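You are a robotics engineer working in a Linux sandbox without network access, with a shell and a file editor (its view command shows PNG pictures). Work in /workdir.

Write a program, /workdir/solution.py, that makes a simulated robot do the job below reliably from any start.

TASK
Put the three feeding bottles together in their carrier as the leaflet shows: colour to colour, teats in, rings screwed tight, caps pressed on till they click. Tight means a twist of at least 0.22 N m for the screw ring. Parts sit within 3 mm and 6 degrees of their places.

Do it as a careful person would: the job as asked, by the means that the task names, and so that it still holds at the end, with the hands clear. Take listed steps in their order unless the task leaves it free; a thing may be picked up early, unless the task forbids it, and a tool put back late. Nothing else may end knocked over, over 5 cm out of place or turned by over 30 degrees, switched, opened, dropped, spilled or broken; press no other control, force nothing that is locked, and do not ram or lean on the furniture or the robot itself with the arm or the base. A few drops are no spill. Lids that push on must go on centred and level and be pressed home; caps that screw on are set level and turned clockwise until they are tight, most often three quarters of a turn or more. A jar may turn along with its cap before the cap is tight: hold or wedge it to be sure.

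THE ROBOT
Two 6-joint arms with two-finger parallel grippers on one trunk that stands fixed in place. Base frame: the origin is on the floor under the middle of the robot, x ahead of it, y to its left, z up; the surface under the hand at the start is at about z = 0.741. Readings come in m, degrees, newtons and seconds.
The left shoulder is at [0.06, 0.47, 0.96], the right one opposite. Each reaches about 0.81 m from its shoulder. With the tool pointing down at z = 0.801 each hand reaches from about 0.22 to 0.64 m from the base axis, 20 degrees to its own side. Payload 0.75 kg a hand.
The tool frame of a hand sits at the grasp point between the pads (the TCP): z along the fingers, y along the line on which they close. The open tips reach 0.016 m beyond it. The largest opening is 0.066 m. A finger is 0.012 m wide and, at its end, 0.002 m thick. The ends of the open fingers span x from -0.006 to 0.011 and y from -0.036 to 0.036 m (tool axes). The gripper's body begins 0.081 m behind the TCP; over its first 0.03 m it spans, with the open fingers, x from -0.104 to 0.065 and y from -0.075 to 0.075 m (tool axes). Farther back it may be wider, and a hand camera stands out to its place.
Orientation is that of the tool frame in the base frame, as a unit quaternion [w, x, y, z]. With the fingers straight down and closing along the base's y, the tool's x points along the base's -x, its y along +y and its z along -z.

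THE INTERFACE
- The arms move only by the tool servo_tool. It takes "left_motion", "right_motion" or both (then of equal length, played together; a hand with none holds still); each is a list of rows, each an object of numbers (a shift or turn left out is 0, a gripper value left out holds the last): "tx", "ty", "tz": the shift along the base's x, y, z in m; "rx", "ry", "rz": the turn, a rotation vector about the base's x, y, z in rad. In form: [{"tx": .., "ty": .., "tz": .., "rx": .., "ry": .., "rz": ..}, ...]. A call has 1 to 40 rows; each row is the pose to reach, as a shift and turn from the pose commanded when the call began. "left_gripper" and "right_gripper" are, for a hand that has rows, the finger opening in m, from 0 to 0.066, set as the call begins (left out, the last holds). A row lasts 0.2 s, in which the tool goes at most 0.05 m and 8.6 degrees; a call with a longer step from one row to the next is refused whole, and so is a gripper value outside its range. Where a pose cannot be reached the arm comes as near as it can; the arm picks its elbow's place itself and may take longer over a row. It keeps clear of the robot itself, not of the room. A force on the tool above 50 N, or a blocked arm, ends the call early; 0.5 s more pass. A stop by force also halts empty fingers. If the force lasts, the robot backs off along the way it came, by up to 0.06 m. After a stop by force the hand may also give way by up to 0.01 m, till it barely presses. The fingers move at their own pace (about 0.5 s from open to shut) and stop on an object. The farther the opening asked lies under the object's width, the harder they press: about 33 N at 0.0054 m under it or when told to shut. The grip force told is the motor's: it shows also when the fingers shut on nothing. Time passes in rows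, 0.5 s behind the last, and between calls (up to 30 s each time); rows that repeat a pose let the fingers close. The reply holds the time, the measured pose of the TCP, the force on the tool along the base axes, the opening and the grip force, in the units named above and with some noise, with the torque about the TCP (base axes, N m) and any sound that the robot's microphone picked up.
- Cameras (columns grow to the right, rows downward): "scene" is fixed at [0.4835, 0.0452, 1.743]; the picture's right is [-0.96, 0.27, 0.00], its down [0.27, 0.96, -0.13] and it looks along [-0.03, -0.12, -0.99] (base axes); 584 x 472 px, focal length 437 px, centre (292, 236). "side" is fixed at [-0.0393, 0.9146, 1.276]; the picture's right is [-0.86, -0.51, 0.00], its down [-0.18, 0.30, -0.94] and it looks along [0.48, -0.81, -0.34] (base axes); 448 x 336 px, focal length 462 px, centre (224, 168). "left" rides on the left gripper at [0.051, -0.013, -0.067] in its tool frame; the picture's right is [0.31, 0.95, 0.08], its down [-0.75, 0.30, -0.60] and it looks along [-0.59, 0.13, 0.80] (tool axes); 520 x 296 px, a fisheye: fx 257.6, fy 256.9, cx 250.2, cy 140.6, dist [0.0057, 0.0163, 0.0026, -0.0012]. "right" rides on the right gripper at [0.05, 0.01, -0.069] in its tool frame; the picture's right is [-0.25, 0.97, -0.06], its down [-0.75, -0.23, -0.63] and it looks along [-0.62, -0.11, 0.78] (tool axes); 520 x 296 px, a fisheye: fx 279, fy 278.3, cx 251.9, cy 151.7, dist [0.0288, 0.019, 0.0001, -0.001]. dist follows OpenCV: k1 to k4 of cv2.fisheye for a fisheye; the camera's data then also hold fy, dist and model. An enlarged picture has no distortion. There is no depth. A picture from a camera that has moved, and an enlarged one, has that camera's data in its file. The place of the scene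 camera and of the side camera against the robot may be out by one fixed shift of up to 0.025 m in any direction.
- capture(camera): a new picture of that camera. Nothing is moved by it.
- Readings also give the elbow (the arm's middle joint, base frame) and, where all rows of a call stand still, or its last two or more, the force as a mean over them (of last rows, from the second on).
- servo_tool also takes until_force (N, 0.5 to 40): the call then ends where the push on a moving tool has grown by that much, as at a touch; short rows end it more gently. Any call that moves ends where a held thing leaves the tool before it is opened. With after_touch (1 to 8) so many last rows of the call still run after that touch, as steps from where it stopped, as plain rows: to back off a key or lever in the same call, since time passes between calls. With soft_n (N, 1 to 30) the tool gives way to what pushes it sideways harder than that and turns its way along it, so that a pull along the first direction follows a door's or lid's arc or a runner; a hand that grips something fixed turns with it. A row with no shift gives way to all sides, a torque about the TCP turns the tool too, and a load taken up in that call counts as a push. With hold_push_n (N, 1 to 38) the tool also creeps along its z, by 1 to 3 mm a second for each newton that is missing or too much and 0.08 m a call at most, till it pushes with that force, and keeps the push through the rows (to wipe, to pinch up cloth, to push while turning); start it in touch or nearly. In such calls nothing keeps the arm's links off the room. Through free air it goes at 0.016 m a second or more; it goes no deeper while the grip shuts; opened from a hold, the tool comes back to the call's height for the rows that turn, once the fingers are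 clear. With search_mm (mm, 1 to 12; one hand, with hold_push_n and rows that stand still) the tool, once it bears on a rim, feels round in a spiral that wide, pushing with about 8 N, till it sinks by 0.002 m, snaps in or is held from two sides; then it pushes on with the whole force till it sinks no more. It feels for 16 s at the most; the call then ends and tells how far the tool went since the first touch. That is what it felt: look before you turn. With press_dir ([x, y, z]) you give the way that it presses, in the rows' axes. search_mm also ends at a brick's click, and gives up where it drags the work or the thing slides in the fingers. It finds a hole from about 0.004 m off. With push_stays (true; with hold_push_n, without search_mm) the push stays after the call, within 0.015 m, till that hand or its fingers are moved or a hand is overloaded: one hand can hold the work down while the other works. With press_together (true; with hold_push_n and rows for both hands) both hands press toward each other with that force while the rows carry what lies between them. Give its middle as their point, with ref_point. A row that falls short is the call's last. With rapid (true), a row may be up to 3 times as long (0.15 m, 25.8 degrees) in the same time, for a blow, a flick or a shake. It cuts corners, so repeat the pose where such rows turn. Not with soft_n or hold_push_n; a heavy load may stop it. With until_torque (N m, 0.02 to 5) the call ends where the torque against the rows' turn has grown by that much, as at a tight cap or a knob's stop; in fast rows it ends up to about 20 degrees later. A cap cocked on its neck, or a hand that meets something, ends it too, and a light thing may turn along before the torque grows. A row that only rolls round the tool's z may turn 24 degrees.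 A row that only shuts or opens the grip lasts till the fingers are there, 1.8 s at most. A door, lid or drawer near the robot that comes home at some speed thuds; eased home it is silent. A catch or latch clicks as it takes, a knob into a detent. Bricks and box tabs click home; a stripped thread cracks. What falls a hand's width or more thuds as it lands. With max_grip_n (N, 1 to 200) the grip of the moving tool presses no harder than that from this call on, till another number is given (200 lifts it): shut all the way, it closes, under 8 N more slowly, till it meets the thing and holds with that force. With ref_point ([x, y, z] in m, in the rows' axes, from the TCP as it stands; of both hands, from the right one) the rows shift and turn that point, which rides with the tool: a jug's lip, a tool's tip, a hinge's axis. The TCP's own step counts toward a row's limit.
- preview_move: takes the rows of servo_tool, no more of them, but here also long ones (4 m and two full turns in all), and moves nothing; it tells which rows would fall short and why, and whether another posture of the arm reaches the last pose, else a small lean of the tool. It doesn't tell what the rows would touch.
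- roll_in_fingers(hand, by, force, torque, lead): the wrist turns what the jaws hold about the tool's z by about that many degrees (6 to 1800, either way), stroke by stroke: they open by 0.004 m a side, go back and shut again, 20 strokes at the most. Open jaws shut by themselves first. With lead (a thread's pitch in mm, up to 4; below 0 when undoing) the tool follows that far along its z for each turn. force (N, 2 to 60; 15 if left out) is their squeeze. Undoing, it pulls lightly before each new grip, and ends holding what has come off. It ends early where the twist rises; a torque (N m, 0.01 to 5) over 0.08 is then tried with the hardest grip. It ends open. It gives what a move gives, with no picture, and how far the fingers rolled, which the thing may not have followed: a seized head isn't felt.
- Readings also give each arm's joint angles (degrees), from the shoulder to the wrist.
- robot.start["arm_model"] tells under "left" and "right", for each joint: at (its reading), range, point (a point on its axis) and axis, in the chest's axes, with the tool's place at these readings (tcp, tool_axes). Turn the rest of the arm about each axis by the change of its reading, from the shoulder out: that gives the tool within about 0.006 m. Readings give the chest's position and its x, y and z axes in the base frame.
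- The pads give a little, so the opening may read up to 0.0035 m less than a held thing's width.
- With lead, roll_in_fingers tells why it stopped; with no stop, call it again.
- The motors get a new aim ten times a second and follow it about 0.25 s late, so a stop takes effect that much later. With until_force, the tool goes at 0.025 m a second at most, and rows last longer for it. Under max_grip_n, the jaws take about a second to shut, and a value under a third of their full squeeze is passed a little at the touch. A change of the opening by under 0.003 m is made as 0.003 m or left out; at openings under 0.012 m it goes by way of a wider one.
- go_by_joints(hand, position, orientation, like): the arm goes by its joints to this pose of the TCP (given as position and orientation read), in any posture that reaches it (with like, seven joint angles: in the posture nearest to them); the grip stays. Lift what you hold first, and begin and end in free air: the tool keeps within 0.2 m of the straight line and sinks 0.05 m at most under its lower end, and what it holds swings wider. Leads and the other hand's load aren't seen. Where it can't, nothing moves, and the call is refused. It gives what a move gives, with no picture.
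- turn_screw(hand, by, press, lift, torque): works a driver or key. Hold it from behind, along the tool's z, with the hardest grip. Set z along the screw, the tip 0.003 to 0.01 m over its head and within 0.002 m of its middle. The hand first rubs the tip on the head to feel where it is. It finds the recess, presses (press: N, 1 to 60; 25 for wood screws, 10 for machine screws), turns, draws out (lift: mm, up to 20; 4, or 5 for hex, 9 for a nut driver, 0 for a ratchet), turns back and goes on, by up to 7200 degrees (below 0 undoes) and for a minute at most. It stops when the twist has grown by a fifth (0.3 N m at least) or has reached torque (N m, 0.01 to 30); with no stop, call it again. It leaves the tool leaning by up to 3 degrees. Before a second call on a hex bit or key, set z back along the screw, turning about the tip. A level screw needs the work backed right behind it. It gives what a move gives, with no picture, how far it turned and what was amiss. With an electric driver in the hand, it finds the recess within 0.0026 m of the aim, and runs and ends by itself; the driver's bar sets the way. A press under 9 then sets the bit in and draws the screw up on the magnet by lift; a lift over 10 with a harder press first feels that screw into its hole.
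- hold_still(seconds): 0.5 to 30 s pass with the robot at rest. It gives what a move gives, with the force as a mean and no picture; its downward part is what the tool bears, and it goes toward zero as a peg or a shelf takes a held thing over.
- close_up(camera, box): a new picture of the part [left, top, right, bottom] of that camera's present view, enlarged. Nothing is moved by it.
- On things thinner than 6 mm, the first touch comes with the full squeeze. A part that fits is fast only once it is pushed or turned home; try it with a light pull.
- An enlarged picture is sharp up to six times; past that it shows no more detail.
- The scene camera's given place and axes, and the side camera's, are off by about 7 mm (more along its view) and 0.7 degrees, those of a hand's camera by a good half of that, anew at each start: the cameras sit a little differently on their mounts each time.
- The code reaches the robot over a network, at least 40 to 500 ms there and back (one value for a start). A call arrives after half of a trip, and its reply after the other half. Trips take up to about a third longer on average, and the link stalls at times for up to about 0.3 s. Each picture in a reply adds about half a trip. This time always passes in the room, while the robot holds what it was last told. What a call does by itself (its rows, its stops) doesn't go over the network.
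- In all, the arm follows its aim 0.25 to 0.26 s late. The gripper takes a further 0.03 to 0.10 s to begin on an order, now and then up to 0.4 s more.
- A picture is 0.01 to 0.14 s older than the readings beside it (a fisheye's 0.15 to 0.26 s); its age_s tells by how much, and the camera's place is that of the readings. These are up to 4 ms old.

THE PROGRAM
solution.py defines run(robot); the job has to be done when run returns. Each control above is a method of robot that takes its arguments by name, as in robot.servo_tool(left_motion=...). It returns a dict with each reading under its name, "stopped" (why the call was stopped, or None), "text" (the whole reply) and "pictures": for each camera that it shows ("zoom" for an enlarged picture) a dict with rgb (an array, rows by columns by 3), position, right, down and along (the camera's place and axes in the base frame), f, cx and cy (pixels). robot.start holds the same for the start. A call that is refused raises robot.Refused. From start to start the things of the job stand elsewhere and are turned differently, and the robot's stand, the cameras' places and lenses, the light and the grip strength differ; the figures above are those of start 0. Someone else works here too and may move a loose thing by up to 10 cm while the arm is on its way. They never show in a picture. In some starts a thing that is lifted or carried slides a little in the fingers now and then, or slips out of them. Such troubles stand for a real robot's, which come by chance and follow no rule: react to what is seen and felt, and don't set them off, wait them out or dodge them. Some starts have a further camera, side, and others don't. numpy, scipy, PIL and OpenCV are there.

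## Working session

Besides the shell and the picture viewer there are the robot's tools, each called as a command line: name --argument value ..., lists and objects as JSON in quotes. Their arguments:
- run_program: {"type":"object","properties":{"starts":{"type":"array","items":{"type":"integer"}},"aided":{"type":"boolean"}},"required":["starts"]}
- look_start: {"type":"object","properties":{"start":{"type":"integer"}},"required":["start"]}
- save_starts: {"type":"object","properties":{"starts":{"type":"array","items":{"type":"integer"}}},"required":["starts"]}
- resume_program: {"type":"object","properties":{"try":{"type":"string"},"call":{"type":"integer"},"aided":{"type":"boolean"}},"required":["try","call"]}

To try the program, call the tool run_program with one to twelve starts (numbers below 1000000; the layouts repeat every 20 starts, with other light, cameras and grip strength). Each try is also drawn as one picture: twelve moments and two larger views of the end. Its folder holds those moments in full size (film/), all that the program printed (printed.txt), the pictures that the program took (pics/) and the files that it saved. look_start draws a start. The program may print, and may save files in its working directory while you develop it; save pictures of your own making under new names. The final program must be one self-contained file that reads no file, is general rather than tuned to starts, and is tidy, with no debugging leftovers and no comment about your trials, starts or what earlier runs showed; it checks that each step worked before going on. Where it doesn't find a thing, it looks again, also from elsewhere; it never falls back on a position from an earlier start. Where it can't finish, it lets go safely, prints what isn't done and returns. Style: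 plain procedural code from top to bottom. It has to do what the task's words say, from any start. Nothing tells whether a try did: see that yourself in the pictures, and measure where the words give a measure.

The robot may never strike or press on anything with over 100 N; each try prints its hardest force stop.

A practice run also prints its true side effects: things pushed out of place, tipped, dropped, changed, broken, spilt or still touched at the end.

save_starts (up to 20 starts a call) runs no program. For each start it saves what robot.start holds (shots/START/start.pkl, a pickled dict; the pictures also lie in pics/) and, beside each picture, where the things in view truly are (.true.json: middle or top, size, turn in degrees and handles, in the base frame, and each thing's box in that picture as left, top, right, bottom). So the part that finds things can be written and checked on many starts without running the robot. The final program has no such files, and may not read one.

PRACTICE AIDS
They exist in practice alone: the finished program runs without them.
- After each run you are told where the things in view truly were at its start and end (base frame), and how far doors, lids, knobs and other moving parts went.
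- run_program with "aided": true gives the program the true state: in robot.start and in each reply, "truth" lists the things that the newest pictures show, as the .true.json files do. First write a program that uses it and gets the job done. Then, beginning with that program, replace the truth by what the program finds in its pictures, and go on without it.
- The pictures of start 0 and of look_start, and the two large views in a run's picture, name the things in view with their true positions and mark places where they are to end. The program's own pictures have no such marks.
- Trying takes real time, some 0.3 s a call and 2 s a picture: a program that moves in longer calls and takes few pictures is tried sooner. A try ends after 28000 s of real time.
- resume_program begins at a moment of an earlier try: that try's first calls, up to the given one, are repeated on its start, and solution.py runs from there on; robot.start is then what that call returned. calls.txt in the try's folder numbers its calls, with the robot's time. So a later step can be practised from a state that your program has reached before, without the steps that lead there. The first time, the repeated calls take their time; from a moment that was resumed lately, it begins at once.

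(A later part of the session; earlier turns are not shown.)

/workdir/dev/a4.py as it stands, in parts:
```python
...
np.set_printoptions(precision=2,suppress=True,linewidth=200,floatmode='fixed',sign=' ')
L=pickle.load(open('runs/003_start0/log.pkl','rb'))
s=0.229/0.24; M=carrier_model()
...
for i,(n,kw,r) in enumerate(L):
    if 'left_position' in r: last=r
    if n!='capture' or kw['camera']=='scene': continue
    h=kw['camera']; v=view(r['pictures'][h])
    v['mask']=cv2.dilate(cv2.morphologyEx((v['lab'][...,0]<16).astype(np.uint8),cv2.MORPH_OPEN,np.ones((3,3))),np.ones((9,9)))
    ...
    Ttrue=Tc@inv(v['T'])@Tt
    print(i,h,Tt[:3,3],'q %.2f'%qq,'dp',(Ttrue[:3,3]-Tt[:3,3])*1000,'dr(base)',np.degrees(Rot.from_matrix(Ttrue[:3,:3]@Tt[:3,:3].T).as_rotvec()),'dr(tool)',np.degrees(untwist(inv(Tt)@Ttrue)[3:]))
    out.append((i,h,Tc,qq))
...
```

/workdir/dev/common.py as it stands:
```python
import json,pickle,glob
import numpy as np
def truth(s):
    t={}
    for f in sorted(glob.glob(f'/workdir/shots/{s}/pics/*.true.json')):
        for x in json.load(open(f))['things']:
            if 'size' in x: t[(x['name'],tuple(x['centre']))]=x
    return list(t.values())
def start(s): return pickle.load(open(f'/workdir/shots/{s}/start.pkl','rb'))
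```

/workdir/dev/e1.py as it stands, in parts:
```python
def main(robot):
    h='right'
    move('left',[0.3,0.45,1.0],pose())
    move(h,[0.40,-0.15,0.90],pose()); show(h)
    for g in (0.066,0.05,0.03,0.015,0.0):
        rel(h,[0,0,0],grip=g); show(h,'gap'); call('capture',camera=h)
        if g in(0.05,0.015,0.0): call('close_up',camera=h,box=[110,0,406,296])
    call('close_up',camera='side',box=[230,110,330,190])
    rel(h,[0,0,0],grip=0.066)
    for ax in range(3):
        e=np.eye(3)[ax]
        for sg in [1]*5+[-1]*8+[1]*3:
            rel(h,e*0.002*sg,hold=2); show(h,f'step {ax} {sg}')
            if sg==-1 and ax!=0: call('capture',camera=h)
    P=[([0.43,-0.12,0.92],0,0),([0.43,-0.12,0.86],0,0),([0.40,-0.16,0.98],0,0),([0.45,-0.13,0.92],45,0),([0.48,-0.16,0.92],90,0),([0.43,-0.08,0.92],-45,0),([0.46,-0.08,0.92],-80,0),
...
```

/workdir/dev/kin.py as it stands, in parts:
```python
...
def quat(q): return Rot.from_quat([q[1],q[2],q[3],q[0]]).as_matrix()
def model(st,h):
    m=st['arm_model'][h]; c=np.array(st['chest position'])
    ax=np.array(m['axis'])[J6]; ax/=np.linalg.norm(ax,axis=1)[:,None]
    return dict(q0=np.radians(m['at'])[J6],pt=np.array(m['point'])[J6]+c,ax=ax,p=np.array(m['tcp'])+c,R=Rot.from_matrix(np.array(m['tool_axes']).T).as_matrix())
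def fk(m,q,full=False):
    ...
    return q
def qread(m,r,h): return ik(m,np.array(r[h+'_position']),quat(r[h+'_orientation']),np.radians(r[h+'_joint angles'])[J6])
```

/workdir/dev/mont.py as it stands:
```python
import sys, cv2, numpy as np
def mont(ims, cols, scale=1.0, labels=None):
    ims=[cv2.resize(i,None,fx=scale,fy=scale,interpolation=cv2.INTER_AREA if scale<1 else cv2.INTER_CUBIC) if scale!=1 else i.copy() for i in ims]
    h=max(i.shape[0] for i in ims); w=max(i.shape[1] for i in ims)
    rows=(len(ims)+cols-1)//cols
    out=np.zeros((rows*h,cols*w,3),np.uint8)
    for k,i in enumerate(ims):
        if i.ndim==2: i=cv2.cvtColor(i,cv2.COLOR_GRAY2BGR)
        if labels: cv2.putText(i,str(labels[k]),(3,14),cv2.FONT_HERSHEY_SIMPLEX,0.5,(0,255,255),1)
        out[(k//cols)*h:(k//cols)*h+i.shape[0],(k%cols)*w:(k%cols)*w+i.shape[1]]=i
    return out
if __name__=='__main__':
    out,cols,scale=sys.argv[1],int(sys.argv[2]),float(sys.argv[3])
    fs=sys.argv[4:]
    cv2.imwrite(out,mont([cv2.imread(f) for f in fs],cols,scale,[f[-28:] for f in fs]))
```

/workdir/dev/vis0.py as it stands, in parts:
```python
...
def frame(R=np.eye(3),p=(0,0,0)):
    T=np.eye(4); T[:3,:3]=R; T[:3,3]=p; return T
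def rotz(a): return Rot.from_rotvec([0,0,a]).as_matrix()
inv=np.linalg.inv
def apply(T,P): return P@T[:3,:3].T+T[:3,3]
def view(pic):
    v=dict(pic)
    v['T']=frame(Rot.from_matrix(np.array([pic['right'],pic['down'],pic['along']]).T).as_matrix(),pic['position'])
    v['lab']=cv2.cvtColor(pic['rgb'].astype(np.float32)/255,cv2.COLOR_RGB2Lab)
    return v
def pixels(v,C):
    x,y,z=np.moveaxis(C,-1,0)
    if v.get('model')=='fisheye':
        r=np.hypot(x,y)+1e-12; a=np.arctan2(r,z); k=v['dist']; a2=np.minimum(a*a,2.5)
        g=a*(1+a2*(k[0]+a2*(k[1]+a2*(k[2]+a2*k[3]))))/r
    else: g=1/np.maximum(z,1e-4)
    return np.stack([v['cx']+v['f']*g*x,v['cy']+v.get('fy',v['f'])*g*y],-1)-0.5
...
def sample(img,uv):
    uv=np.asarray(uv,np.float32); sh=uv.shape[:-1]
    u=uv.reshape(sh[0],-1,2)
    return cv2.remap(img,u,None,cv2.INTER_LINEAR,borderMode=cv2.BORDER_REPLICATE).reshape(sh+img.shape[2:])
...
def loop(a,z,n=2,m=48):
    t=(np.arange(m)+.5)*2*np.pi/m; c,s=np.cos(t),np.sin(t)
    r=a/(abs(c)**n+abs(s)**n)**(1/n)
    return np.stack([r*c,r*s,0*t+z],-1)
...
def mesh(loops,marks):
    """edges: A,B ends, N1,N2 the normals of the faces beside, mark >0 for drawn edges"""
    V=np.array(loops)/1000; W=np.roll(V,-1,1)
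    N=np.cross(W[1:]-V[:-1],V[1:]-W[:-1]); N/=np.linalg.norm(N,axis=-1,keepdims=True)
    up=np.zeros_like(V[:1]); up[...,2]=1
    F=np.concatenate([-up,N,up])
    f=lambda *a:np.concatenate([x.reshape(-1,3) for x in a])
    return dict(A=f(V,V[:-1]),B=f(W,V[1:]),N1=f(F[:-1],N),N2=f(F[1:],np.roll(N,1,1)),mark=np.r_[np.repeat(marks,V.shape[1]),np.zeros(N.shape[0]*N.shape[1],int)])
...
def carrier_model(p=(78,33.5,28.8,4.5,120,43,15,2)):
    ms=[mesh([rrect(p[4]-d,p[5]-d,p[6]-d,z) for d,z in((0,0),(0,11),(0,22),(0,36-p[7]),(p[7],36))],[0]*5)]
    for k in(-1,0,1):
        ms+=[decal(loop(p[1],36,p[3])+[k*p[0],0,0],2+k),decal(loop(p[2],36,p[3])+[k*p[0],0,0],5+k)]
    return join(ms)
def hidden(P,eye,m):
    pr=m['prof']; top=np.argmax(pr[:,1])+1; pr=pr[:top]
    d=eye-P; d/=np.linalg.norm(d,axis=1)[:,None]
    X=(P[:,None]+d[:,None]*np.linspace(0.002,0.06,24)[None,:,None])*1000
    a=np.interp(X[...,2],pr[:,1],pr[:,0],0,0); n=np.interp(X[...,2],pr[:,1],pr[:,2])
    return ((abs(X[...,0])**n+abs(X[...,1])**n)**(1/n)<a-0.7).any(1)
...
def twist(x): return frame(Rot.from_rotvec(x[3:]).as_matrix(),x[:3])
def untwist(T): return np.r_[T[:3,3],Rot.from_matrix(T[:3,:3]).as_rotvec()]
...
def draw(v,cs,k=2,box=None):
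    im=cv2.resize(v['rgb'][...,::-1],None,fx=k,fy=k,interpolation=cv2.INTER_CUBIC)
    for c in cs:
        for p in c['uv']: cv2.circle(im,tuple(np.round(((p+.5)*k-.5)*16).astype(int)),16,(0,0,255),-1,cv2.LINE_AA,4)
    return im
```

View /workdir/v/a.png

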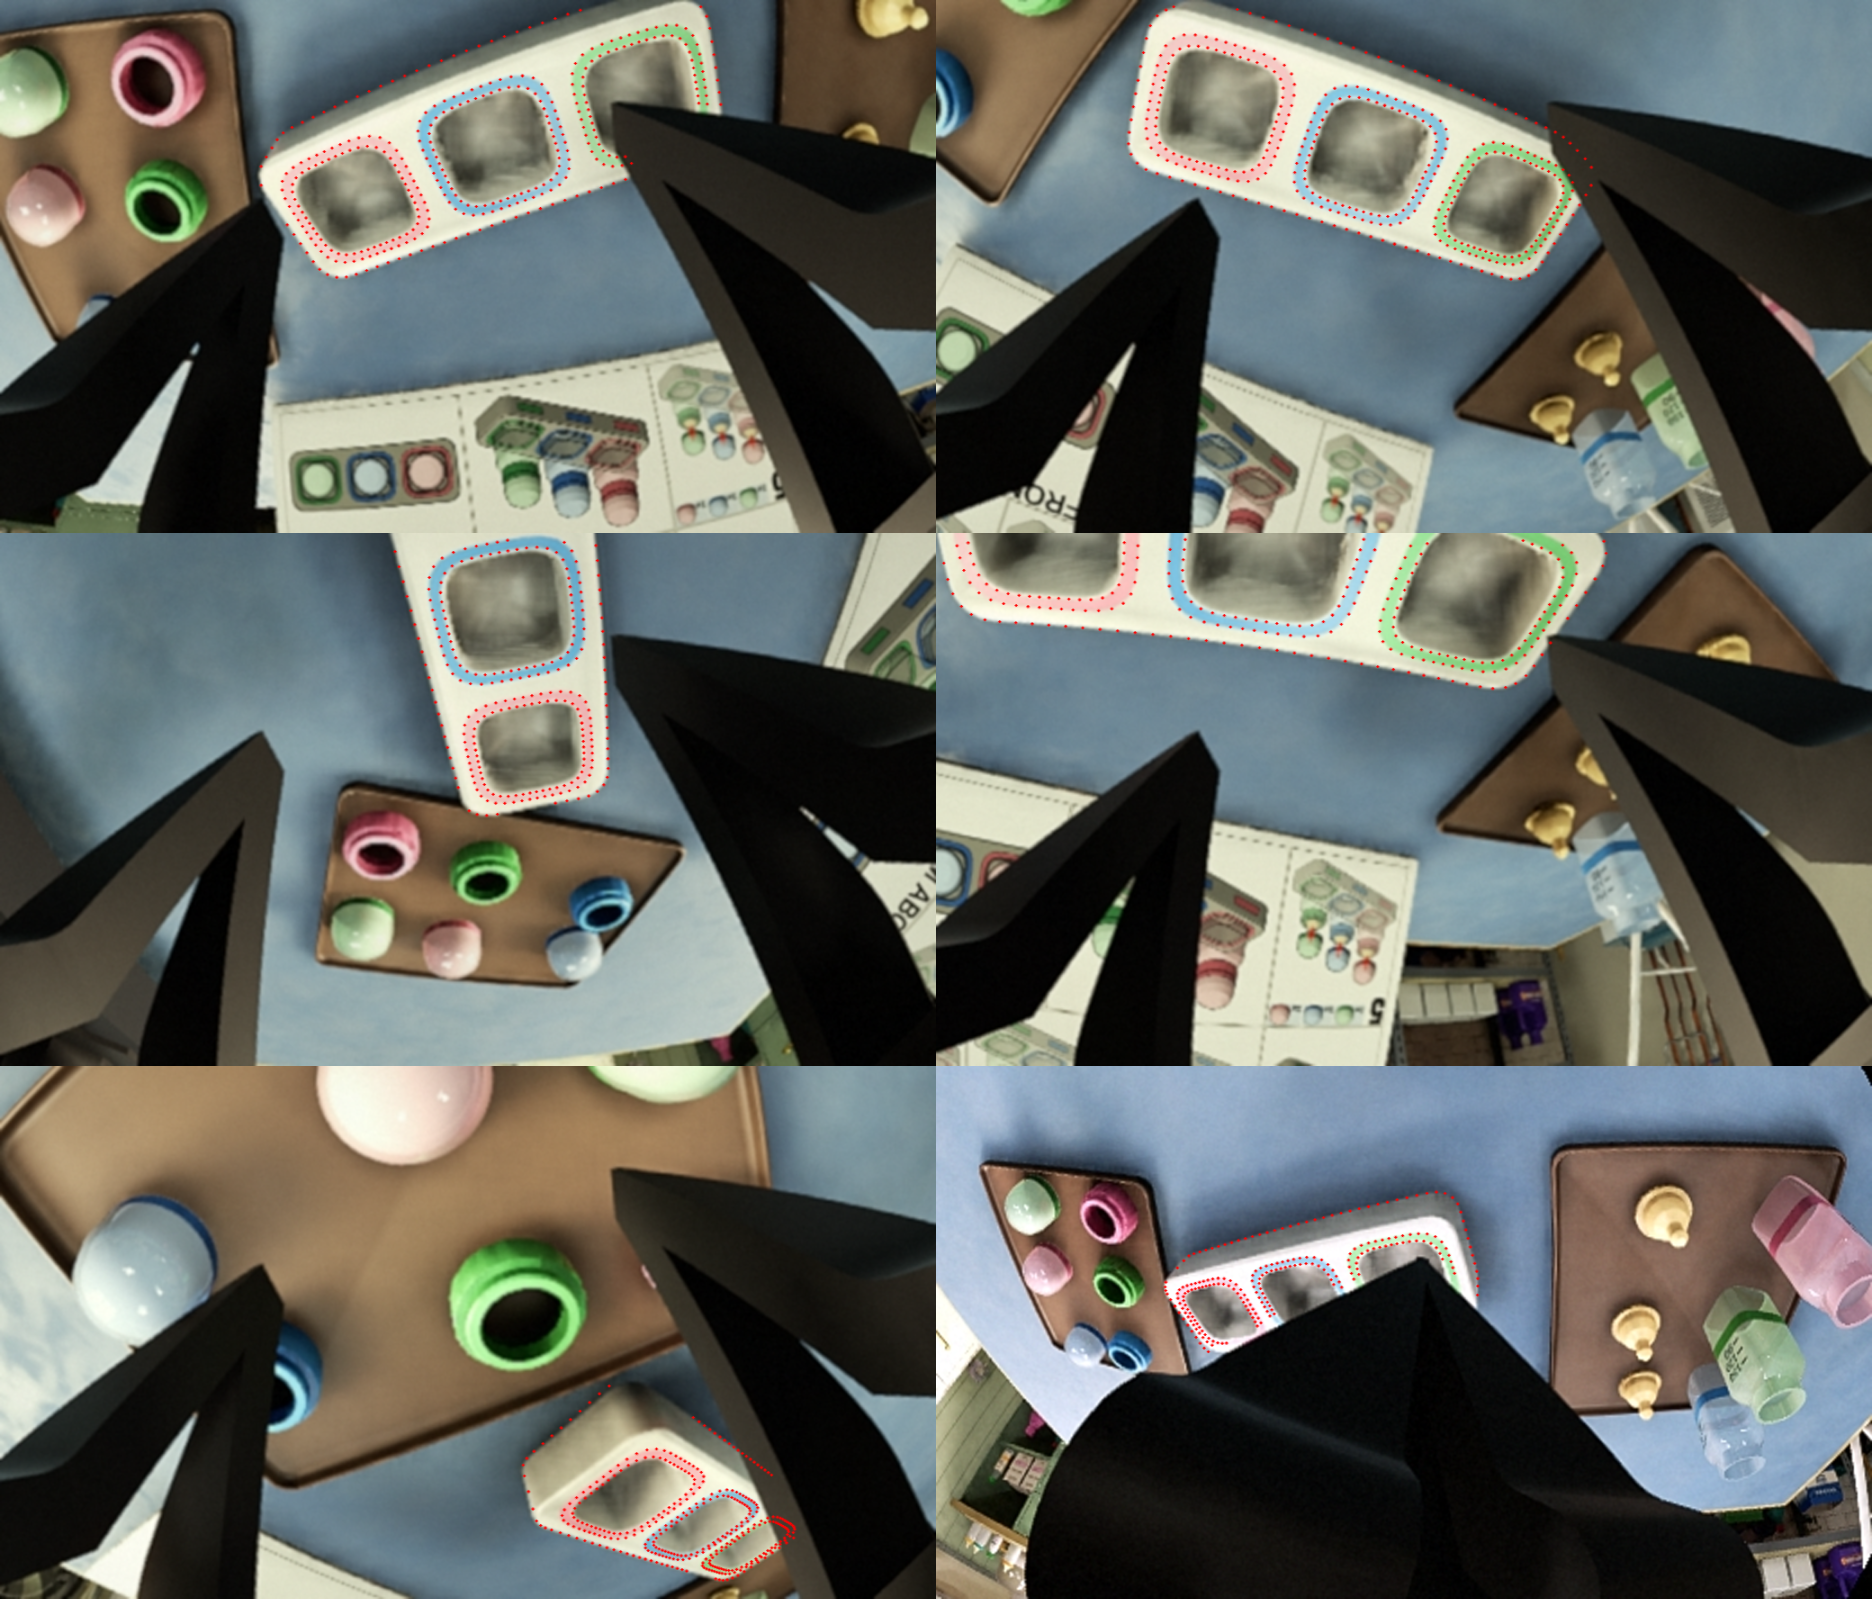

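```bash
cd /workdir; cat > dev/vis1.py <<'E'
from vis0 import *
HUE=dict(pink=-5,green=138,blue=262,yellow=82)
def hv(c): a=np.radians(HUE[c]); return np.array([0,np.cos(a),np.sin(a)])
LIGHT=np.array([1.,0,0])
SH=dict(
 carrier=dict(pitch=78,ro=33.5,ri=28.8,n=4.5,a=120,b=43,r=15,bev=2),
 teat=dict(rs=15,rf=19.7,z0=6.9,z1=9.2,rd=15.6,r2=14.2,r3=10.5,rn=5.3,zn=28,rb=6.2,r4=5,rt=2.5),
 ring=dict(ro=25.2,zb=14,rc=21.6,rt=20.6,ri=16.4),
 cap=dict(r0=24.6,zb=7,r1=24.4,r2=23,r3=19,r4=14,r5=7),
 bottle=dict(a=26,n=4.5,b0=25,b1=33,zs=68,a2=24.5,a3=21.5,zn=84,rn=19.8,ri=16.7,ab=24))
def build(kind,p):
    g=type('P',(),p)
    if kind=='carrier': return carrier_model((g.pitch,g.ro,g.ri,g.n,g.a,g.b,g.r,g.bev))
    M=lambda rows:dict(mesh([loop(*r[:3]) for r in rows],[r[3] for r in rows]),prof=np.array(rows,float)[:,:3])
    if kind=='teat': return M([(g.rs,0,2,0),(g.rs+1,g.z0-.1,2,0),(g.rf,g.z0,2,0),(g.rf,g.z1,2,0),(g.rd,g.z1+.1,2,0),(g.rd,13.5,2,0),(g.r2,19,2,0),(g.r3,24,2,0),((g.r3+g.rn)/2,12+g.zn/2,2,0),(g.rn,g.zn,2,0),(g.rn,31,2,0),(g.rn,34,2,0),(g.rb,37,2,0),(g.r4,40.5,2,0),(g.rt,42,2,0)])
    if kind=='ring': return M([(g.ro,0,2,0),(g.ro,3.5,2,0),(g.ro,7,2,0),(g.ro,10.5,2,0),(g.ro,g.zb,2,0),(g.ro-1.2,g.zb+1,2,0),(g.rc,g.zb+1.1,2,0),(g.rc,20,2,0),(g.rt,21,2,0),(g.ri,20.99,2,1)])
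    if kind=='cap': return M([(g.r0,0,2,0),(g.r0,3.5,2,0),(g.r0,g.zb,2,1),(g.r1,11,2,0),(g.r1,15,2,0),(g.r1-.2,19,2,0),(g.r2,24,2,0),(g.r3,30.5,2,0),(g.r4,35,2,0),(g.r5,37.6,2,0),(2,38,2,0)])
    if kind=='bottle':
        zs=[3,9,15,20]; zt=[40,47,54,61]
        return M([(g.ab,0,g.n,0)]+[(g.a,z,g.n,0) for z in zs]+[(g.a,g.b0,g.n,3),(g.a,g.b1,g.n,4)]+[(g.a,z,g.n,0) for z in zt]+[(g.a,g.zs,g.n,0),(g.a2,76,3.5,0),(g.a3,81,2.4,0),(g.rn,g.zn,2,0),(g.rn,88,2,0),(g.rn,92.5,2,0),(g.rn,97,2,1),(g.ri,96.99,2,2)])
def polar(kind,col):
    """colour step, per edge group, going outward (downward on a wall)"""
    W=np.zeros((8,3))
    if kind=='carrier':
        W[0]=-LIGHT*0.3
        for k,c in enumerate(col): W[1+k]=-hv(c)*1.5; W[4+k]=hv(c)*1.5
    if kind=='teat': W[0]=-hv('yellow')-0.6*LIGHT
    if kind=='ring': W[0]=-hv(col)*1.5; W[1]=LIGHT
    if kind=='cap': W[0]=-hv(col)-LIGHT*.7; W[1]=hv(col)-LIGHT*.7
    if kind=='bottle': W[0]=-hv(col)-LIGHT*.7; W[1]=-LIGHT; W[2]=LIGHT; W[3]=-hv(col)*1.5; W[4]=hv(col)*1.5
    return W
def contour(v,m,Tco,others=()):
    eye=inv(Tco)[:3,3]; P=(m['A']+m['B'])/2; d=eye-P
    f1=(d*m['N1']).sum(1)>0; f2=(d*m['N2']).sum(1)>0
    sil=f1!=f2; k=np.flatnonzero(sil|((m['mark']>0)&f1&f2))
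    if 'prof' in m: k=k[~hidden(P[k],eye,m)]
    a,b=pixels(v,apply(Tco,m['A'][k])),pixels(v,apply(Tco,m['B'][k]))
    t=(b-a); ln=np.linalg.norm(t,axis=1)+1e-9
    uv=pixels(v,apply(Tco,P[k])); H,W=v['rgb'].shape[:2]
    ok=(uv[:,0]>3)&(uv[:,1]>3)&(uv[:,0]<W-4)&(uv[:,1]<H-4)&(ln>0.3*np.median(ln))
    if 'mask' in v: ok&=sample(v['mask'],uv)==0
    for mo,To in others:
        X=inv(To)@Tco; Q=apply(X,P[k]); e=inv(To)[:3,3]; dd=e-Q; dd/=np.linalg.norm(dd,axis=1)[:,None]
        t0=np.maximum(((np.array([0,0,mo['prof'][:,1].max()/2000])-Q)*dd).sum(1)-0.03,0)
        ok&=~hidden(Q+dd*t0[:,None],e,mo)
    nrm=np.stack([-t[:,1],t[:,0]],-1)/ln[:,None]*np.where(f2[k],1,-1)[:,None]
    return dict(k=k[ok],P=P[k][ok],uv=uv[ok],n=nrm[ok],g=np.where(sil,0,m['mark'])[k][ok],seen=ok.mean())
def edges(v,c,pol,rng):
    s=np.arange(-rng-1,rng+1.01,0.5); n=c['n']; t=np.stack([n[:,1],-n[:,0]],-1)
    uv=c['uv'][:,None]+n[:,None]*s[None,:,None]
    pr=(sum(sample(v['lab'],uv+t[:,None]*o) for o in(-1,0,1))/3*pol[c['g']][:,None]).sum(-1)
    mag=np.maximum((pr[:,4:]+pr[:,3:-1]-pr[:,1:-3]-pr[:,:-4])/3,0); s=s[2:-2]
    pk=(mag[:,1:-1]>=mag[:,2:])&(mag[:,1:-1]>mag[:,:-2])
    sc=np.where(pk,np.sqrt(mag[:,1:-1])*np.exp(-0.5*(s[1:-1]/(0.6*rng))**2),0); j=sc.argmax(1)+1; i=np.arange(len(j))
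    a,b,d=mag[i,j-1],mag[i,j],mag[i,j+1]
    return s[j]+0.25*(a-d)/np.minimum(a-2*b+d,-1e-6)*(sc.max(1)>0),(sc.max(1)>0)*b*b/(b*b+9)
E
cat > dev/a5.py <<'E'
import sys,pickle,copy; sys.path.insert(0,'dev')
from vis1 import *
from kin import *
from common import *
from mont import mont
np.set_printoptions(precision=2,suppress=True,linewidth=200,floatmode='fixed',sign=' ')
L=pickle.load(open('runs/003_start0/log.pkl','rb'))
s=0.229/0.24
O=[('carrier',('pink','blue','green'),.491,-.104,.741,100),('bottle','pink',.442,.231,.745,-113),('bottle','blue',.611,.227,.745,16),('bottle','green',.531,.218,.745,-9),
('teat','',.444,.133,.745,0),('teat','',.539,.132,.745,0),('teat','',.61,.152,.745,0),('ring','pink',.416,-.263,.745,0),('ring','blue',.577,-.342,.745,0),('ring','green',.485,-.295,.745,0),
('cap','pink',.459,-.381,.745,0),('cap','blue',.565,-.402,.745,0),('cap','green',.391,-.347,.745,0)]
TO=[frame(rotz(np.radians(o[5])),np.array(o[2:5])/s) for o in O]; TO0=copy.deepcopy(TO)
V=[]
for i,(n,kw,r) in enumerate(L):
    if 'left_position' in r: last=r
    if n not in('capture','close_up') or kw['camera'] in('scene','side') or 42<i<78 and i not in(54,64): continue
    h=kw['camera']; v=view(r['pictures'][h if n=='capture' else 'zoom'])
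    ch=np.hypot(v['lab'][...,1],v['lab'][...,2])
    v['mask']=cv2.dilate(cv2.morphologyEx(((v['lab'][...,0]<25)&(ch<6)).astype(np.uint8),cv2.MORPH_OPEN,np.ones((3,3))),np.ones((3,3)))
    nn,lb,stt,_=cv2.connectedComponentsWithStats(v['mask']); v['mask']=cv2.dilate(((stt[:,4]>4000)[lb]&(lb>0)).astype(np.uint8),np.ones((9,9)))
    Tt=frame(quat(last[h+'_orientation']),last[h+'_position']); X=inv(Tt)@v['T']
    dr,dp,dt={'right':([-1.1,1.1,2.3],[1.5,-2.4,-3.5],[-4,0,0]),'left':([-1,3.8,3.1],[1,3,-2],[-4,0,0])}[h]
    T=frame(Rot.from_rotvec(np.radians(dr)).as_matrix()@Tt[:3,:3],Tt[:3,3]+np.array(dp)/1000)@frame(p=np.array(dt)/1000)@X; T[:3,3]/=s
    v.update(i=i,h=h,Tt=Tt,X=X,Tc=T,read=last); V.append(v)
keys=[(k,p) for k in SH for p in SH[k] if (k,p)!=('carrier','a')]; SH0=copy.deepcopy(SH)
nS,nO=len(keys),len(O)*6; N=nS+nO+6*len(V)
for it,rng in enumerate([10,10,8,6,5,4,3,3,2,2,2]):
    M={k:build(k,SH[k]) for k in SH}
    Md={(k,p):build(k,{**SH[k],p:SH[k][p]+0.01}) for k,p in keys}
    H=np.zeros((N,N)); b=np.zeros(N); tot={k:[] for k in SH}
    for vi,v in enumerate(V):
        v['cs']=[]
        for oi,o in enumerate(O):
            Tco=inv(v['Tc'])@TO[oi]
            if Tco[2,3]<0.03 or np.linalg.norm(Tco[:3,3])>0.45: continue
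            c=contour(v,M[o[0]],Tco,[(M[p[0]],inv(v['Tc'])@TO[j]) for j,p in enumerate(O) if j!=oi and j>0 and np.linalg.norm(TO[j][:3,3]-TO[oi][:3,3])<.15])
            if len(c['k'])<10: continue
            d,w=edges(v,c,polar(o[0],o[1]),rng); v['cs'].append(c)
            dn=lambda T,P=c['P']:((pixels(v,apply(T,P))-c['uv'])*c['n']).sum(1)
            cols=[];idx=[]
            for j,key in enumerate(keys):
                if key[0]==o[0]: cols.append(dn(Tco,(Md[key]['A']+Md[key]['B'])[c['k']]/2)/0.01); idx.append(j)
            for j,e in enumerate(np.eye(6)):
                cols+=[dn(Tco@twist(e*1e-5))/1e-5,dn(twist(-e*1e-5)@Tco)/1e-5]; idx+=[nS+6*oi+j,nS+nO+6*vi+j]
            J=np.stack(cols,-1); W=w/(1+(d/(rng/2))**2)**2
            H[np.ix_(idx,idx)]+=J.T@(J*W[:,None]); b[idx]+=J.T@(W*d); tot[o[0]]+=list(zip(c['g'],d,W))
    for j,(k,p) in enumerate(keys):
        pr=1e6 if it<4 else 1.; H[j,j]+=pr; b[j]+=pr*(SH0[k][p]-SH[k][p])
    for oi in range(len(O)):
        pr=1/np.array([1e-4,1e-4,1e-5,1e-5,1e-5,2e-3])**2; sl=np.arange(6)+nS+6*oi
        H[sl,sl]+=pr; b[sl]+=pr*untwist(inv(TO[oi])@TO0[oi])
    sl=np.arange(nS+nO,N); H[sl,sl]+=np.tile([1e5]*3+[1e4]*3,len(V))
    x=np.linalg.solve(H,b)
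    for j,(k,p) in enumerate(keys): SH[k][p]+=x[j]
    for oi in range(len(O)): TO[oi]=TO[oi]@twist(x[nS+6*oi:][:6])
    for vi,v in enumerate(V): v['Tc']=v['Tc']@twist(x[nS+nO+6*vi:][:6]); sl=np.arange(6)+nS+nO+6*vi; v['H']=H[np.ix_(sl,sl)]
for k in SH:
    t=np.array(tot[k]); print(k,{p:round(float(x),2) for p,x in SH[k].items()},[(int(g),round(float(t[t[:,0]==g,2].mean()),2)) for g in np.unique(t[:,0])])
out=[]
for v in V:
    Tc=v['Tc'].copy(); Tc[:3,3]*=s; Tt=v['Tt']; Ttrue=Tc@inv(v['X'])
    print(v['i'],v['h'],Tt[:3,3],'dp',(Ttrue[:3,3]-Tt[:3,3])*1000,'dr(base)',np.degrees(Rot.from_matrix(Ttrue[:3,:3]@Tt[:3,:3].T).as_rotvec()),'sd %.2f'%np.degrees(np.sqrt(np.trace(inv(v['H'])[3:,3:]))))
    out.append(dict(i=v['i'],h=v['h'],Tc=Tc,X=v['X'],Tt=Tt,H=v['H'],read={k:x for k,x in v['read'].items() if k!='pictures'}))
pickle.dump((out,SH),open('dev/a5.pkl','wb'))
cv2.imwrite('v/a.png',mont([draw(v,v['cs']) for v in V if v['i'] in(85,111,113,145,149,155)],2,0.9))
E
time python3 dev/a5.py
```

```text
carrier {'pitch': 78.16, 'ro': 33.99, 'ri': 29.05, 'n': 3.91, 'a': 120.0, 'b': 42.53, 'r': 15.37, 'bev': 1.24} [(0, 0.43), (1, 0.75), (2, 0.87), (3, 0.89), (4, 0.71), (5, 0.84), (6, 0.85)]
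teat {'rs': 13.62, 'rf': 19.84, 'z0': 7.38, 'z1': 8.69, 'rd': 18.01, 'r2': 14.15, 'r3': 11.12, 'rn': 5.69, 'zn': 26.39, 'rb': 6.17, 'r4': 4.55, 'rt': 3.1} [(0, 0.62)]
ring {'ro': 25.5, 'zb': 14.89, 'rc': 22.72, 'rt': 20.94, 'ri': 16.15} [(0, 0.5), (1, 0.86)]
cap {'r0': 25.07, 'zb': 7.93, 'r1': 24.77, 'r2': 23.15, 'r3': 20.58, 'r4': 14.71, 'r5': 6.89} [(0, 0.57), (1, 0.78)]
bottle {'a': 26.06, 'n': 4.1, 'b0': 29.75, 'b1': 39.85, 'zs': 70.58, 'a2': 24.75, 'a3': 21.86, 'zn': 84.12, 'rn': 20.07, 'ri': 16.87, 'ab': 23.35} [(0, 0.66), (1, 0.7), (2, 0.76), (3, 0.74), (4, 0.59)]
4 right [ 0.40 -0.15  0.90] dp [ 4.71 -3.20 -3.21] dr(base) [-1.16  0.72  2.78] sd 0.15
6 right [ 0.40 -0.15  0.90] dp [ 4.58 -3.33 -3.14] dr(base) [-1.16  0.71  2.76] sd 0.15
7 right [ 0.40 -0.15  0.90] dp [ 4.78 -4.07 -3.18] dr(base) [-0.97  0.84  2.86] sd 0.23
9 right [ 0.40 -0.15  0.90] dp [ 4.74 -3.26 -3.16] dr(base) [-1.18  0.75  2.74] sd 0.15
11 right [ 0.40 -0.15  0.90] dp [ 4.81 -3.23 -3.24] dr(base) [-1.20  0.76  2.72] sd 0.15
12 right [ 0.40 -0.15  0.90] dp [ 4.74 -3.72 -3.25] dr(base) [-1.10  0.80  2.78] sd 0.19
14 right [ 0.40 -0.15  0.90] dp [ 4.68 -3.17 -3.30] dr(base) [-1.22  0.70  2.73] sd 0.14
15 right [ 0.40 -0.15  0.90] dp [ 4.54 -3.60 -3.33] dr(base) [-1.15  0.70  2.78] sd 0.21
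40 right [ 0.40 -0.14  0.90] dp [ 5.23 -3.25 -3.09] dr(base) [-1.18  0.71  2.76] sd 0.14
42 right [ 0.40 -0.14  0.90] dp [ 5.22 -3.23 -3.14] dr(base) [-1.20  0.71  2.74] sd 0.14
54 right [ 0.40 -0.16  0.89] dp [ 4.89 -3.17 -3.45] dr(base) [-1.16  0.72  2.75] sd 0.17
64 right [ 0.40 -0.15  0.90] dp [ 4.89 -3.33 -3.39] dr(base) [-1.15  0.76  2.74] sd 0.18
78 right [ 0.40 -0.15  0.89] dp [ 4.88 -3.27 -3.47] dr(base) [-1.20  0.70  2.75] sd 0.17
83 right [ 0.43 -0.12  0.93] dp [ 5.01 -3.03 -3.65] dr(base) [-1.28  0.63  2.68] sd 0.14
85 right [ 0.43 -0.12  0.86] dp [ 4.95 -3.18 -3.72] dr(base) [-1.23  0.69  2.70] sd 0.14
87 right [ 0.40 -0.16  0.97] dp [ 5.27 -2.80 -3.31] dr(base) [-1.21  0.78  2.67] sd 0.17
89 right [ 0.45 -0.13  0.93] dp [ 4.61  0.03 -3.13] dr(base) [-0.93  0.93  2.69] sd 0.20
91 right [ 0.48 -0.16  0.92] dp [ 2.03  1.48 -3.96] dr(base) [-0.61  1.02  2.78] sd 0.21
93 right [ 0.43 -0.08  0.92] dp [ 3.76 -5.84 -3.03] dr(base) [-1.30  1.03  2.65] sd 0.18
95 right [ 0.46 -0.08  0.92] dp [ 1.67 -6.42 -4.01] dr(base) [-1.44  1.10  2.61] sd 0.14
97 right [ 0.43 -0.13  0.89] dp [ 5.36  0.66 -3.64] dr(base) [-1.74  0.09  2.49] sd 0.19
99 right [ 0.45 -0.12  0.88] dp [ 6.37  1.65 -3.51] dr(base) [-2.19 -0.54  2.06] sd 0.15
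101 right [ 0.42 -0.10  0.89] dp [ 7.62 -3.86 -2.34] dr(base) [-2.55  0.12  1.83] sd 0.09
103 right [ 0.47 -0.09  0.88] dp [ 5.25  0.40 -3.78] dr(base) [-1.63  0.06  2.57] sd 0.14
105 right [ 0.38 -0.20  0.92] dp [ 4.92  0.76 -3.40] dr(base) [-1.62  0.16  2.55] sd 0.18
107 right [ 0.42 -0.32  0.92] dp [ 3.74 -1.85 -3.71] dr(base) [-0.97  0.80  2.73] sd 0.18
109 right [ 0.42 -0.32  0.84] dp [ 3.77 -1.91 -3.74] dr(base) [-1.04  0.81  2.79] sd 0.20
111 right [ 0.46 -0.30  0.82] dp [ 4.01 -2.02 -3.61] dr(base) [-0.96  1.03  2.73] sd 0.19
113 right [ 0.54 -0.36  0.84] dp [ 4.89 -1.77 -3.94] dr(base) [-0.62  1.55  2.89] sd 0.39
115 right [ 0.47 -0.36  0.84] dp [ 2.51  2.08 -3.43] dr(base) [-0.44  1.01  2.80] sd 0.15
117 right [ 0.42 -0.34  0.84] dp [ 5.92 -0.51 -2.65] dr(base) [-2.13  0.63  2.47] sd 0.23
119 right [ 0.34 -0.32  0.86] dp [ 4.19 -2.06 -3.17] dr(base) [-1.08  0.92  2.79] sd 0.17
123 left [ 0.36  0.00  0.94] dp [ 2.97  3.54 -4.80] dr(base) [-1.47  3.15  3.10] sd 0.11
125 left [ 0.36  0.00  0.94] dp [ 3.04  3.48 -4.59] dr(base) [-1.47  3.20  3.09] sd 0.11
127 left [ 0.36  0.00  0.94] dp [ 2.90  3.02 -4.37] dr(base) [-1.46  3.19  3.13] sd 0.11
129 left [ 0.36  0.00  0.94] dp [ 2.85  3.04 -4.48] dr(base) [-1.45  3.20  3.12] sd 0.10
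131 left [ 0.36  0.00  0.94] dp [ 3.01  3.00 -4.70] dr(base) [-1.42  3.17  3.15] sd 0.12
133 left [ 0.38 -0.02  0.92] dp [ 4.26  2.97 -4.61] dr(base) [-1.64  3.49  3.19] sd 0.12
135 left [ 0.42 -0.05  0.90] dp [ 7.49  2.29 -3.38] dr(base) [-1.79  4.06  3.20] sd 0.16
137 left [ 0.40 -0.04  0.88] dp [ 7.69  4.75 -4.84] dr(base) [-1.85  3.42  3.56] sd 0.09
139 left [ 0.35 -0.00  0.93] dp [ 3.53  5.34 -4.59] dr(base) [-1.53  2.82  3.10] sd 0.16
141 left [ 0.36  0.02  0.96] dp [ 0.76  1.24 -2.18] dr(base) [-0.97  3.71  2.85] sd 0.23
143 left [ 0.45  0.16  0.95] dp [ 1.59  1.63 -4.60] dr(base) [-1.94  2.45  3.38] sd 0.10
145 left [ 0.45  0.16  0.90] dp [ 1.60  1.23 -4.35] dr(base) [-1.92  2.44  3.73] sd 0.09
147 left [ 0.48  0.20  0.89] dp [ 0.41 -0.37 -4.59] dr(base) [-1.93  2.47  3.84] sd 0.10
149 left [ 0.50  0.22  0.92] dp [-1.40 -0.32 -4.29] dr(base) [-1.81  2.48  3.60] sd 0.10
151 left [ 0.46  0.14  0.92] dp [ 2.00  3.36 -4.30] dr(base) [-1.75  2.20  3.50] sd 0.17
153 left [ 0.46  0.20  0.89] dp [ 4.71  1.52 -4.84] dr(base) [-2.49  2.83  3.96] sd 0.08
155 left [ 0.42  0.22  0.89] dp [ 1.68  0.79 -4.61] dr(base) [-1.91  2.27  4.16] sd 0.08
157 left [ 0.56  0.20  0.89] dp [ 4.22  1.32 -3.96] dr(base) [-2.90  2.75  3.65] sd 0.11
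real	0m10.061s
user	0m10.131s
sys	0m0.223s
```

View /workdir/v/a.png

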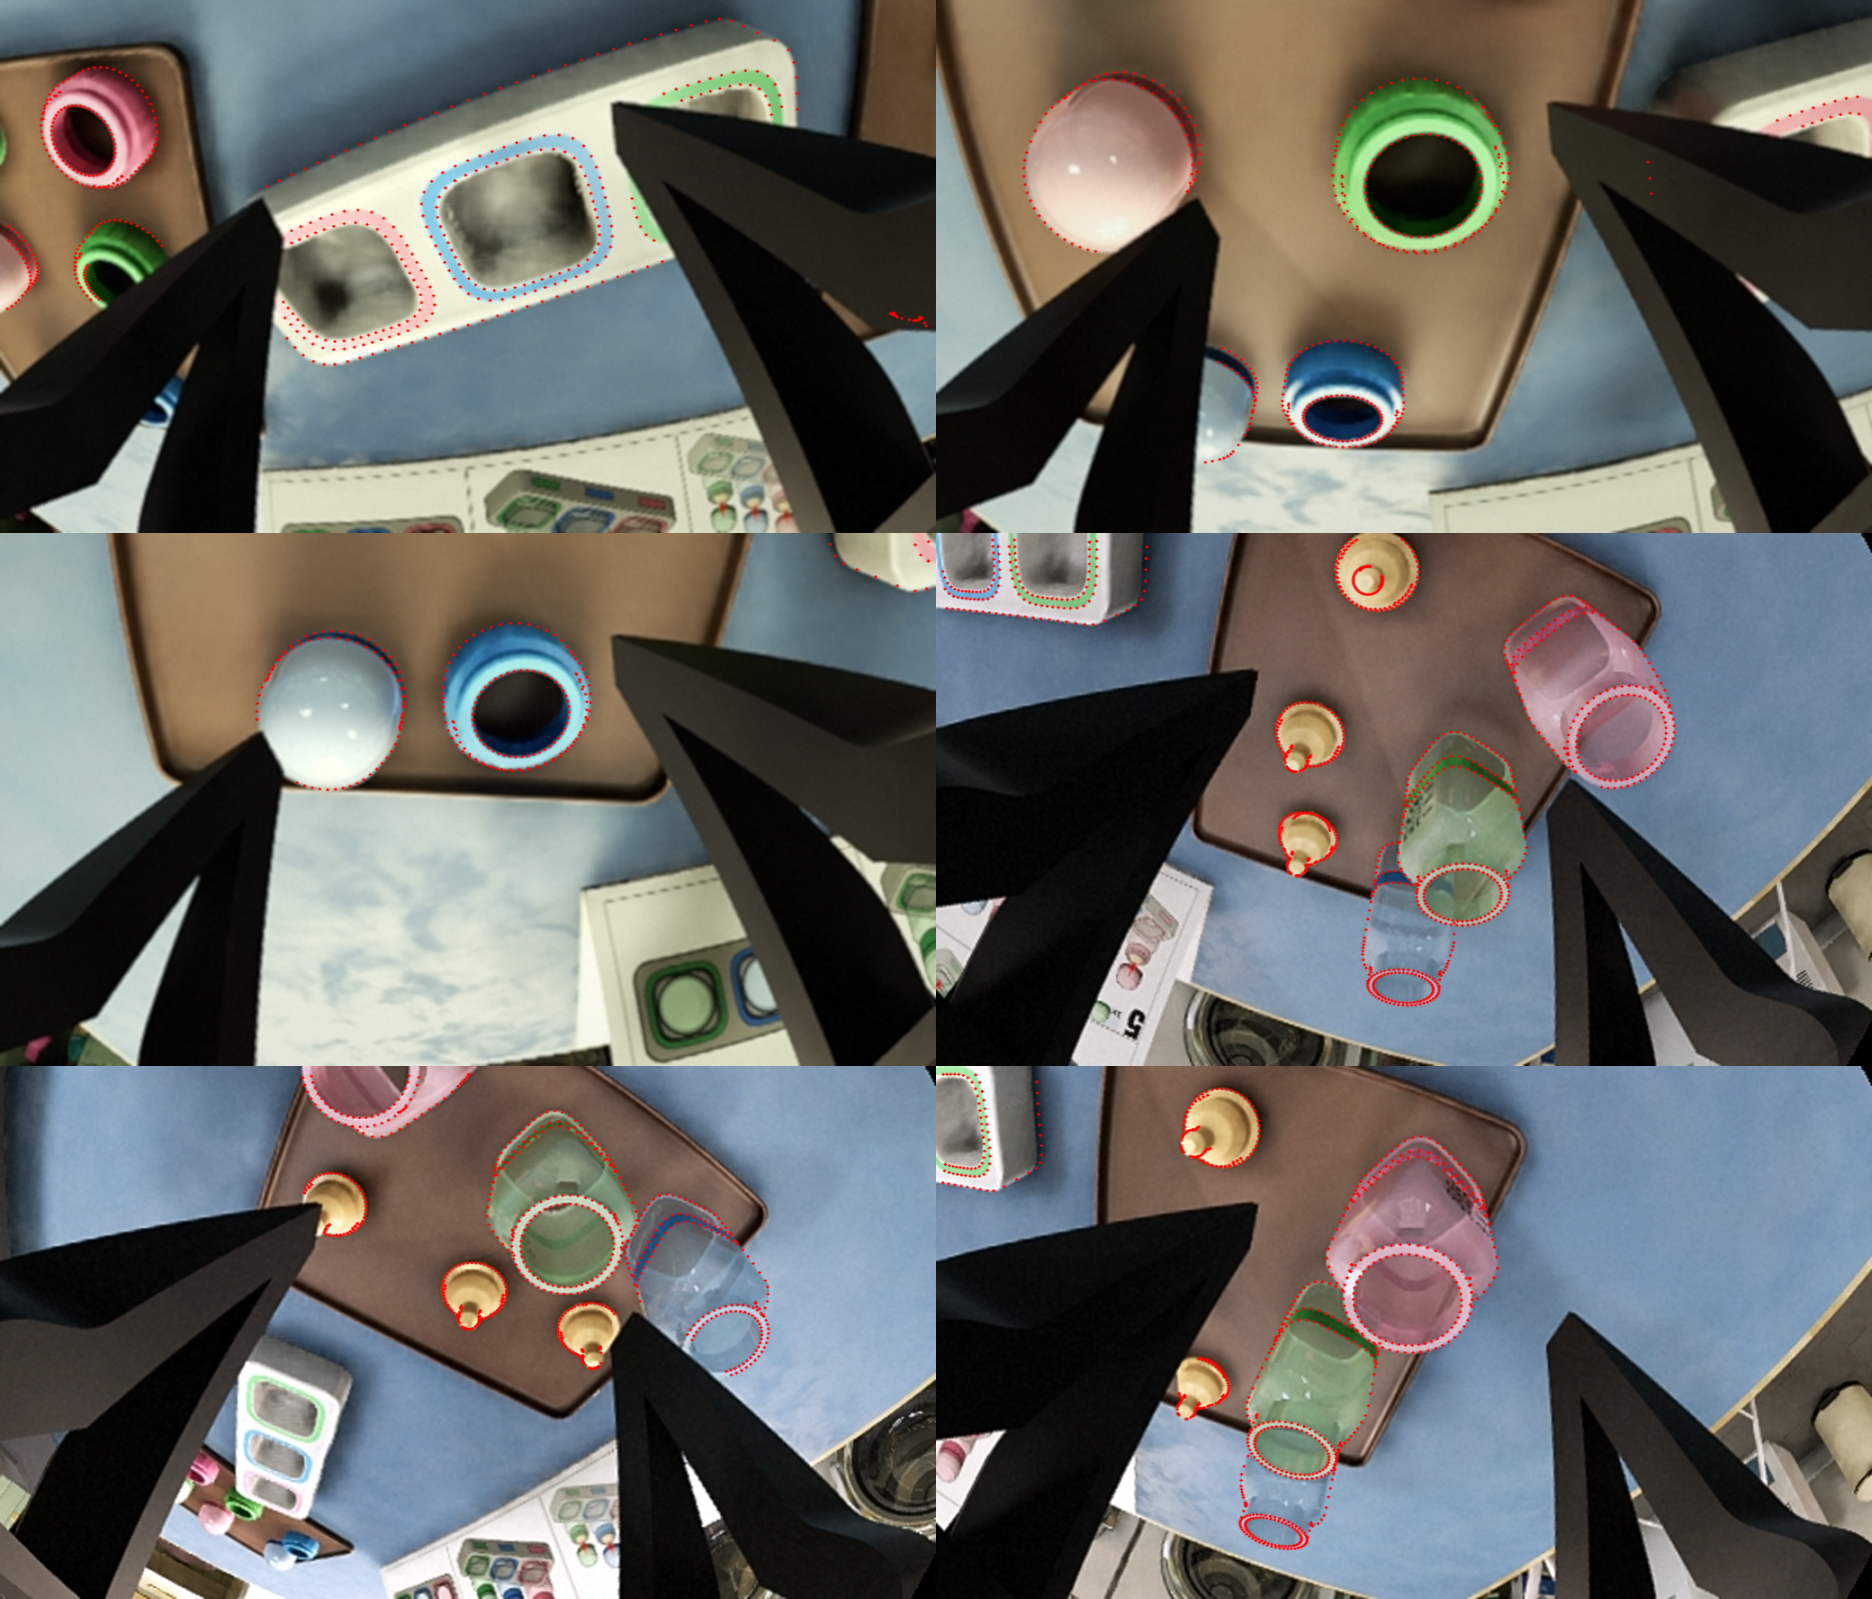

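```bash
cd /workdir; cat > dev/a6.py <<'E'
import sys,pickle; sys.path.insert(0,'dev')
from vis1 import *
from kin import *
from common import *
np.set_printoptions(precision=2,suppress=True,linewidth=200,floatmode='fixed',sign=' ')
out,SH=pickle.load(open('dev/a5.pkl','rb')); st=start(0)
def basis(m,q):
    p,R,J,A,P=fk(m,q,True); Z=np.zeros((3,3)); I=np.eye(3)
    B={}
    B['off']=J*np.pi/180
    B['toolp']=np.vstack([R,Z])/1000; B['toolr']=np.vstack([Z,R])*np.pi/180
    B['basep']=np.vstack([I,Z])/1000; B['baser']=np.vstack([np.cross(I,p-P[1]).T,I])[:,:2]*np.pi/180
    g=np.array([0,0,-9.81]); ms=[(1.5,(P[1]+P[2])/2,1),(1.0,(P[2]+P[3])/2,2),(0.5,P[4],3),(0.9,(p+P[4])/2,5)]
    tau=np.array([sum(A[j]@np.cross(c-P[j],mm*g) for mm,c,l in ms if l>=j) for j in range(6)])
    B['sag']=(J*tau)[:,1:5]*np.pi/180
    B['ronly']=np.vstack([0*J[:3],J[3:]])*np.pi/180
    return B
for h in('right','left'):
    m=model(st,h); D=[o for o in out if o['h']==h]
    Y=[];Bs=[]
    for o in D:
        T=o['Tc']@inv(o['X']); Tt=o['Tt']
        Y.append(np.r_[T[:3,3]-Tt[:3,3],Rot.from_matrix(T[:3,:3]@Tt[:3,:3].T).as_rotvec()]); Bs.append(basis(m,qread(m,o['read'],h)))
    w=np.tile([1/0.0004]*3+[1/0.002]*3,len(D)); Y=np.concatenate(Y)
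    for names in(['off','toolp'],['off','toolp','toolr'],['off','toolp','toolr','basep'],['off','toolp','toolr','sag'],['off','toolp','toolr','sag','basep'],['off','toolp','toolr','sag','basep','baser'],['off','toolp','toolr','sag','ronly']):
        A=np.vstack([np.hstack([B[n] for n in names]) for B in Bs])
        x=np.linalg.solve((A*w[:,None]).T@(A*w[:,None])+np.eye(A.shape[1])/100,(A*w[:,None]).T@(Y*w))
        r=(Y-A@x).reshape(-1,6); print(h,names,'rms mm',r[:,:3].std(0)*1000,'deg',np.degrees(r[:,3:].std(0))); print('      ',x)
E
python3 dev/a6.py
```

```text
right ['off', 'toolp'] rms mm [ 0.60  0.60  0.43] deg [ 0.15  0.15  0.05]
       [-0.15  0.71 -0.97 -0.35  1.55 -2.77 -4.03 -0.56  2.50]
right ['off', 'toolp', 'toolr'] rms mm [ 0.61  0.60  0.44] deg [ 0.11  0.13  0.07]
       [-0.19  0.74 -0.98 -0.21  1.58 -1.43 -4.14 -0.56  2.31  0.10 -0.13 -1.43]
right ['off', 'toolp', 'toolr', 'basep'] rms mm [ 0.33  0.29  0.27] deg [ 0.09  0.12  0.06]
       [ 0.08  0.16 -0.03 -0.18  1.27 -1.31 -3.58 -0.70  3.65  0.12 -0.20 -1.30  4.61  0.48  1.36]
right ['off', 'toolp', 'toolr', 'sag'] rms mm [ 0.58  0.60  0.32] deg [ 0.10  0.15  0.06]
       [-0.19  1.22 -1.03 -0.20  1.51 -1.43 -4.11 -0.67  1.30  0.09 -0.16 -1.43 -0.03  0.01 -0.46 -0.38]
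right ['off', 'toolp', 'toolr', 'sag', 'basep'] rms mm [ 0.33  0.30  0.27] deg [ 0.09  0.12  0.06]
       [ 0.10 -0.07  0.17 -0.19  1.38 -1.30 -3.53 -0.68  3.12  0.11 -0.18 -1.29  0.01 -0.05 -0.01 -0.18  4.85  0.50  0.08]
right ['off', 'toolp', 'toolr', 'sag', 'basep', 'baser'] rms mm [ 0.33  0.27  0.25] deg [ 0.07  0.11  0.05]
       [ 0.08 -0.60  0.08 -0.27  1.41 -1.29 -3.57 -0.77  3.13  0.11 -0.26 -1.29  0.02 -0.02 -0.22 -0.12  4.92  0.98  0.12 -0.21  0.46]
right ['off', 'toolp', 'toolr', 'sag', 'ronly'] rms mm [ 0.46  0.58  0.41] deg [ 0.09  0.13  0.06]
       [-0.21  0.67 -0.70 -0.17  1.05 -0.84 -3.94 -0.68  2.87  0.13 -0.21 -0.84 -0.02  0.01 -0.45 -0.05  0.39  0.06  0.06  0.01  0.41 -0.84]
left ['off', 'toolp'] rms mm [ 0.65  1.07  0.48] deg [ 0.24  0.23  0.18]
       [-1.31 -0.09 -0.12  3.17  0.93  1.51 -2.44 -0.14  5.41]
left ['off', 'toolp', 'toolr'] rms mm [ 0.51  0.98  0.47] deg [ 0.13  0.13  0.08]
       [-1.17  0.05 -0.38  2.64  1.23  0.92 -2.22 -0.35  5.43  0.66  0.06 -0.92]
left ['off', 'toolp', 'toolr', 'basep'] rms mm [ 0.34  0.35  0.34] deg [ 0.09  0.08  0.06]
       [-0.59 -0.81  0.72  2.70  0.94  1.19 -1.91 -1.07  6.12  0.47  0.08 -1.19  6.91  2.02 -1.38]
left ['off', 'toolp', 'toolr', 'sag'] rms mm [ 0.39  0.87  0.44] deg [ 0.13  0.13  0.07]
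       [-1.18  1.49 -3.09  2.66  1.13  0.91 -2.38 -0.43  4.82  0.63  0.05 -0.91 -0.12  0.56  0.09 -0.35]
left ['off', 'toolp', 'toolr', 'sag', 'basep'] rms mm [ 0.31  0.35  0.34] deg [ 0.08  0.08  0.06]
       [-0.61 -0.45  0.42  2.71  0.92  1.18 -1.90 -1.07  5.75  0.48  0.07 -1.18 -0.02  0.06  0.04 -0.22  6.76  2.00 -1.14]
left ['off', 'toolp', 'toolr', 'sag', 'basep', 'baser'] rms mm [ 0.30  0.31  0.25] deg [ 0.06  0.07  0.07]
       [-0.61 -0.78 -0.23  2.58  0.88  1.19 -1.76 -0.98  6.07  0.41  0.04 -1.19 -0.01  0.17 -0.34 -0.15  6.27  1.87 -0.30  0.03  0.33]
left ['off', 'toolp', 'toolr', 'sag', 'ronly'] rms mm [ 0.39  0.80  0.48] deg [ 0.10  0.07  0.05]
       [-1.08  1.35 -2.61  2.35  1.41  0.85 -2.14 -0.47  5.10  0.41  0.06 -0.85 -0.10  0.41 -0.40 -0.06  0.67  0.29  0.29  0.40 -0.78  0.85]
```

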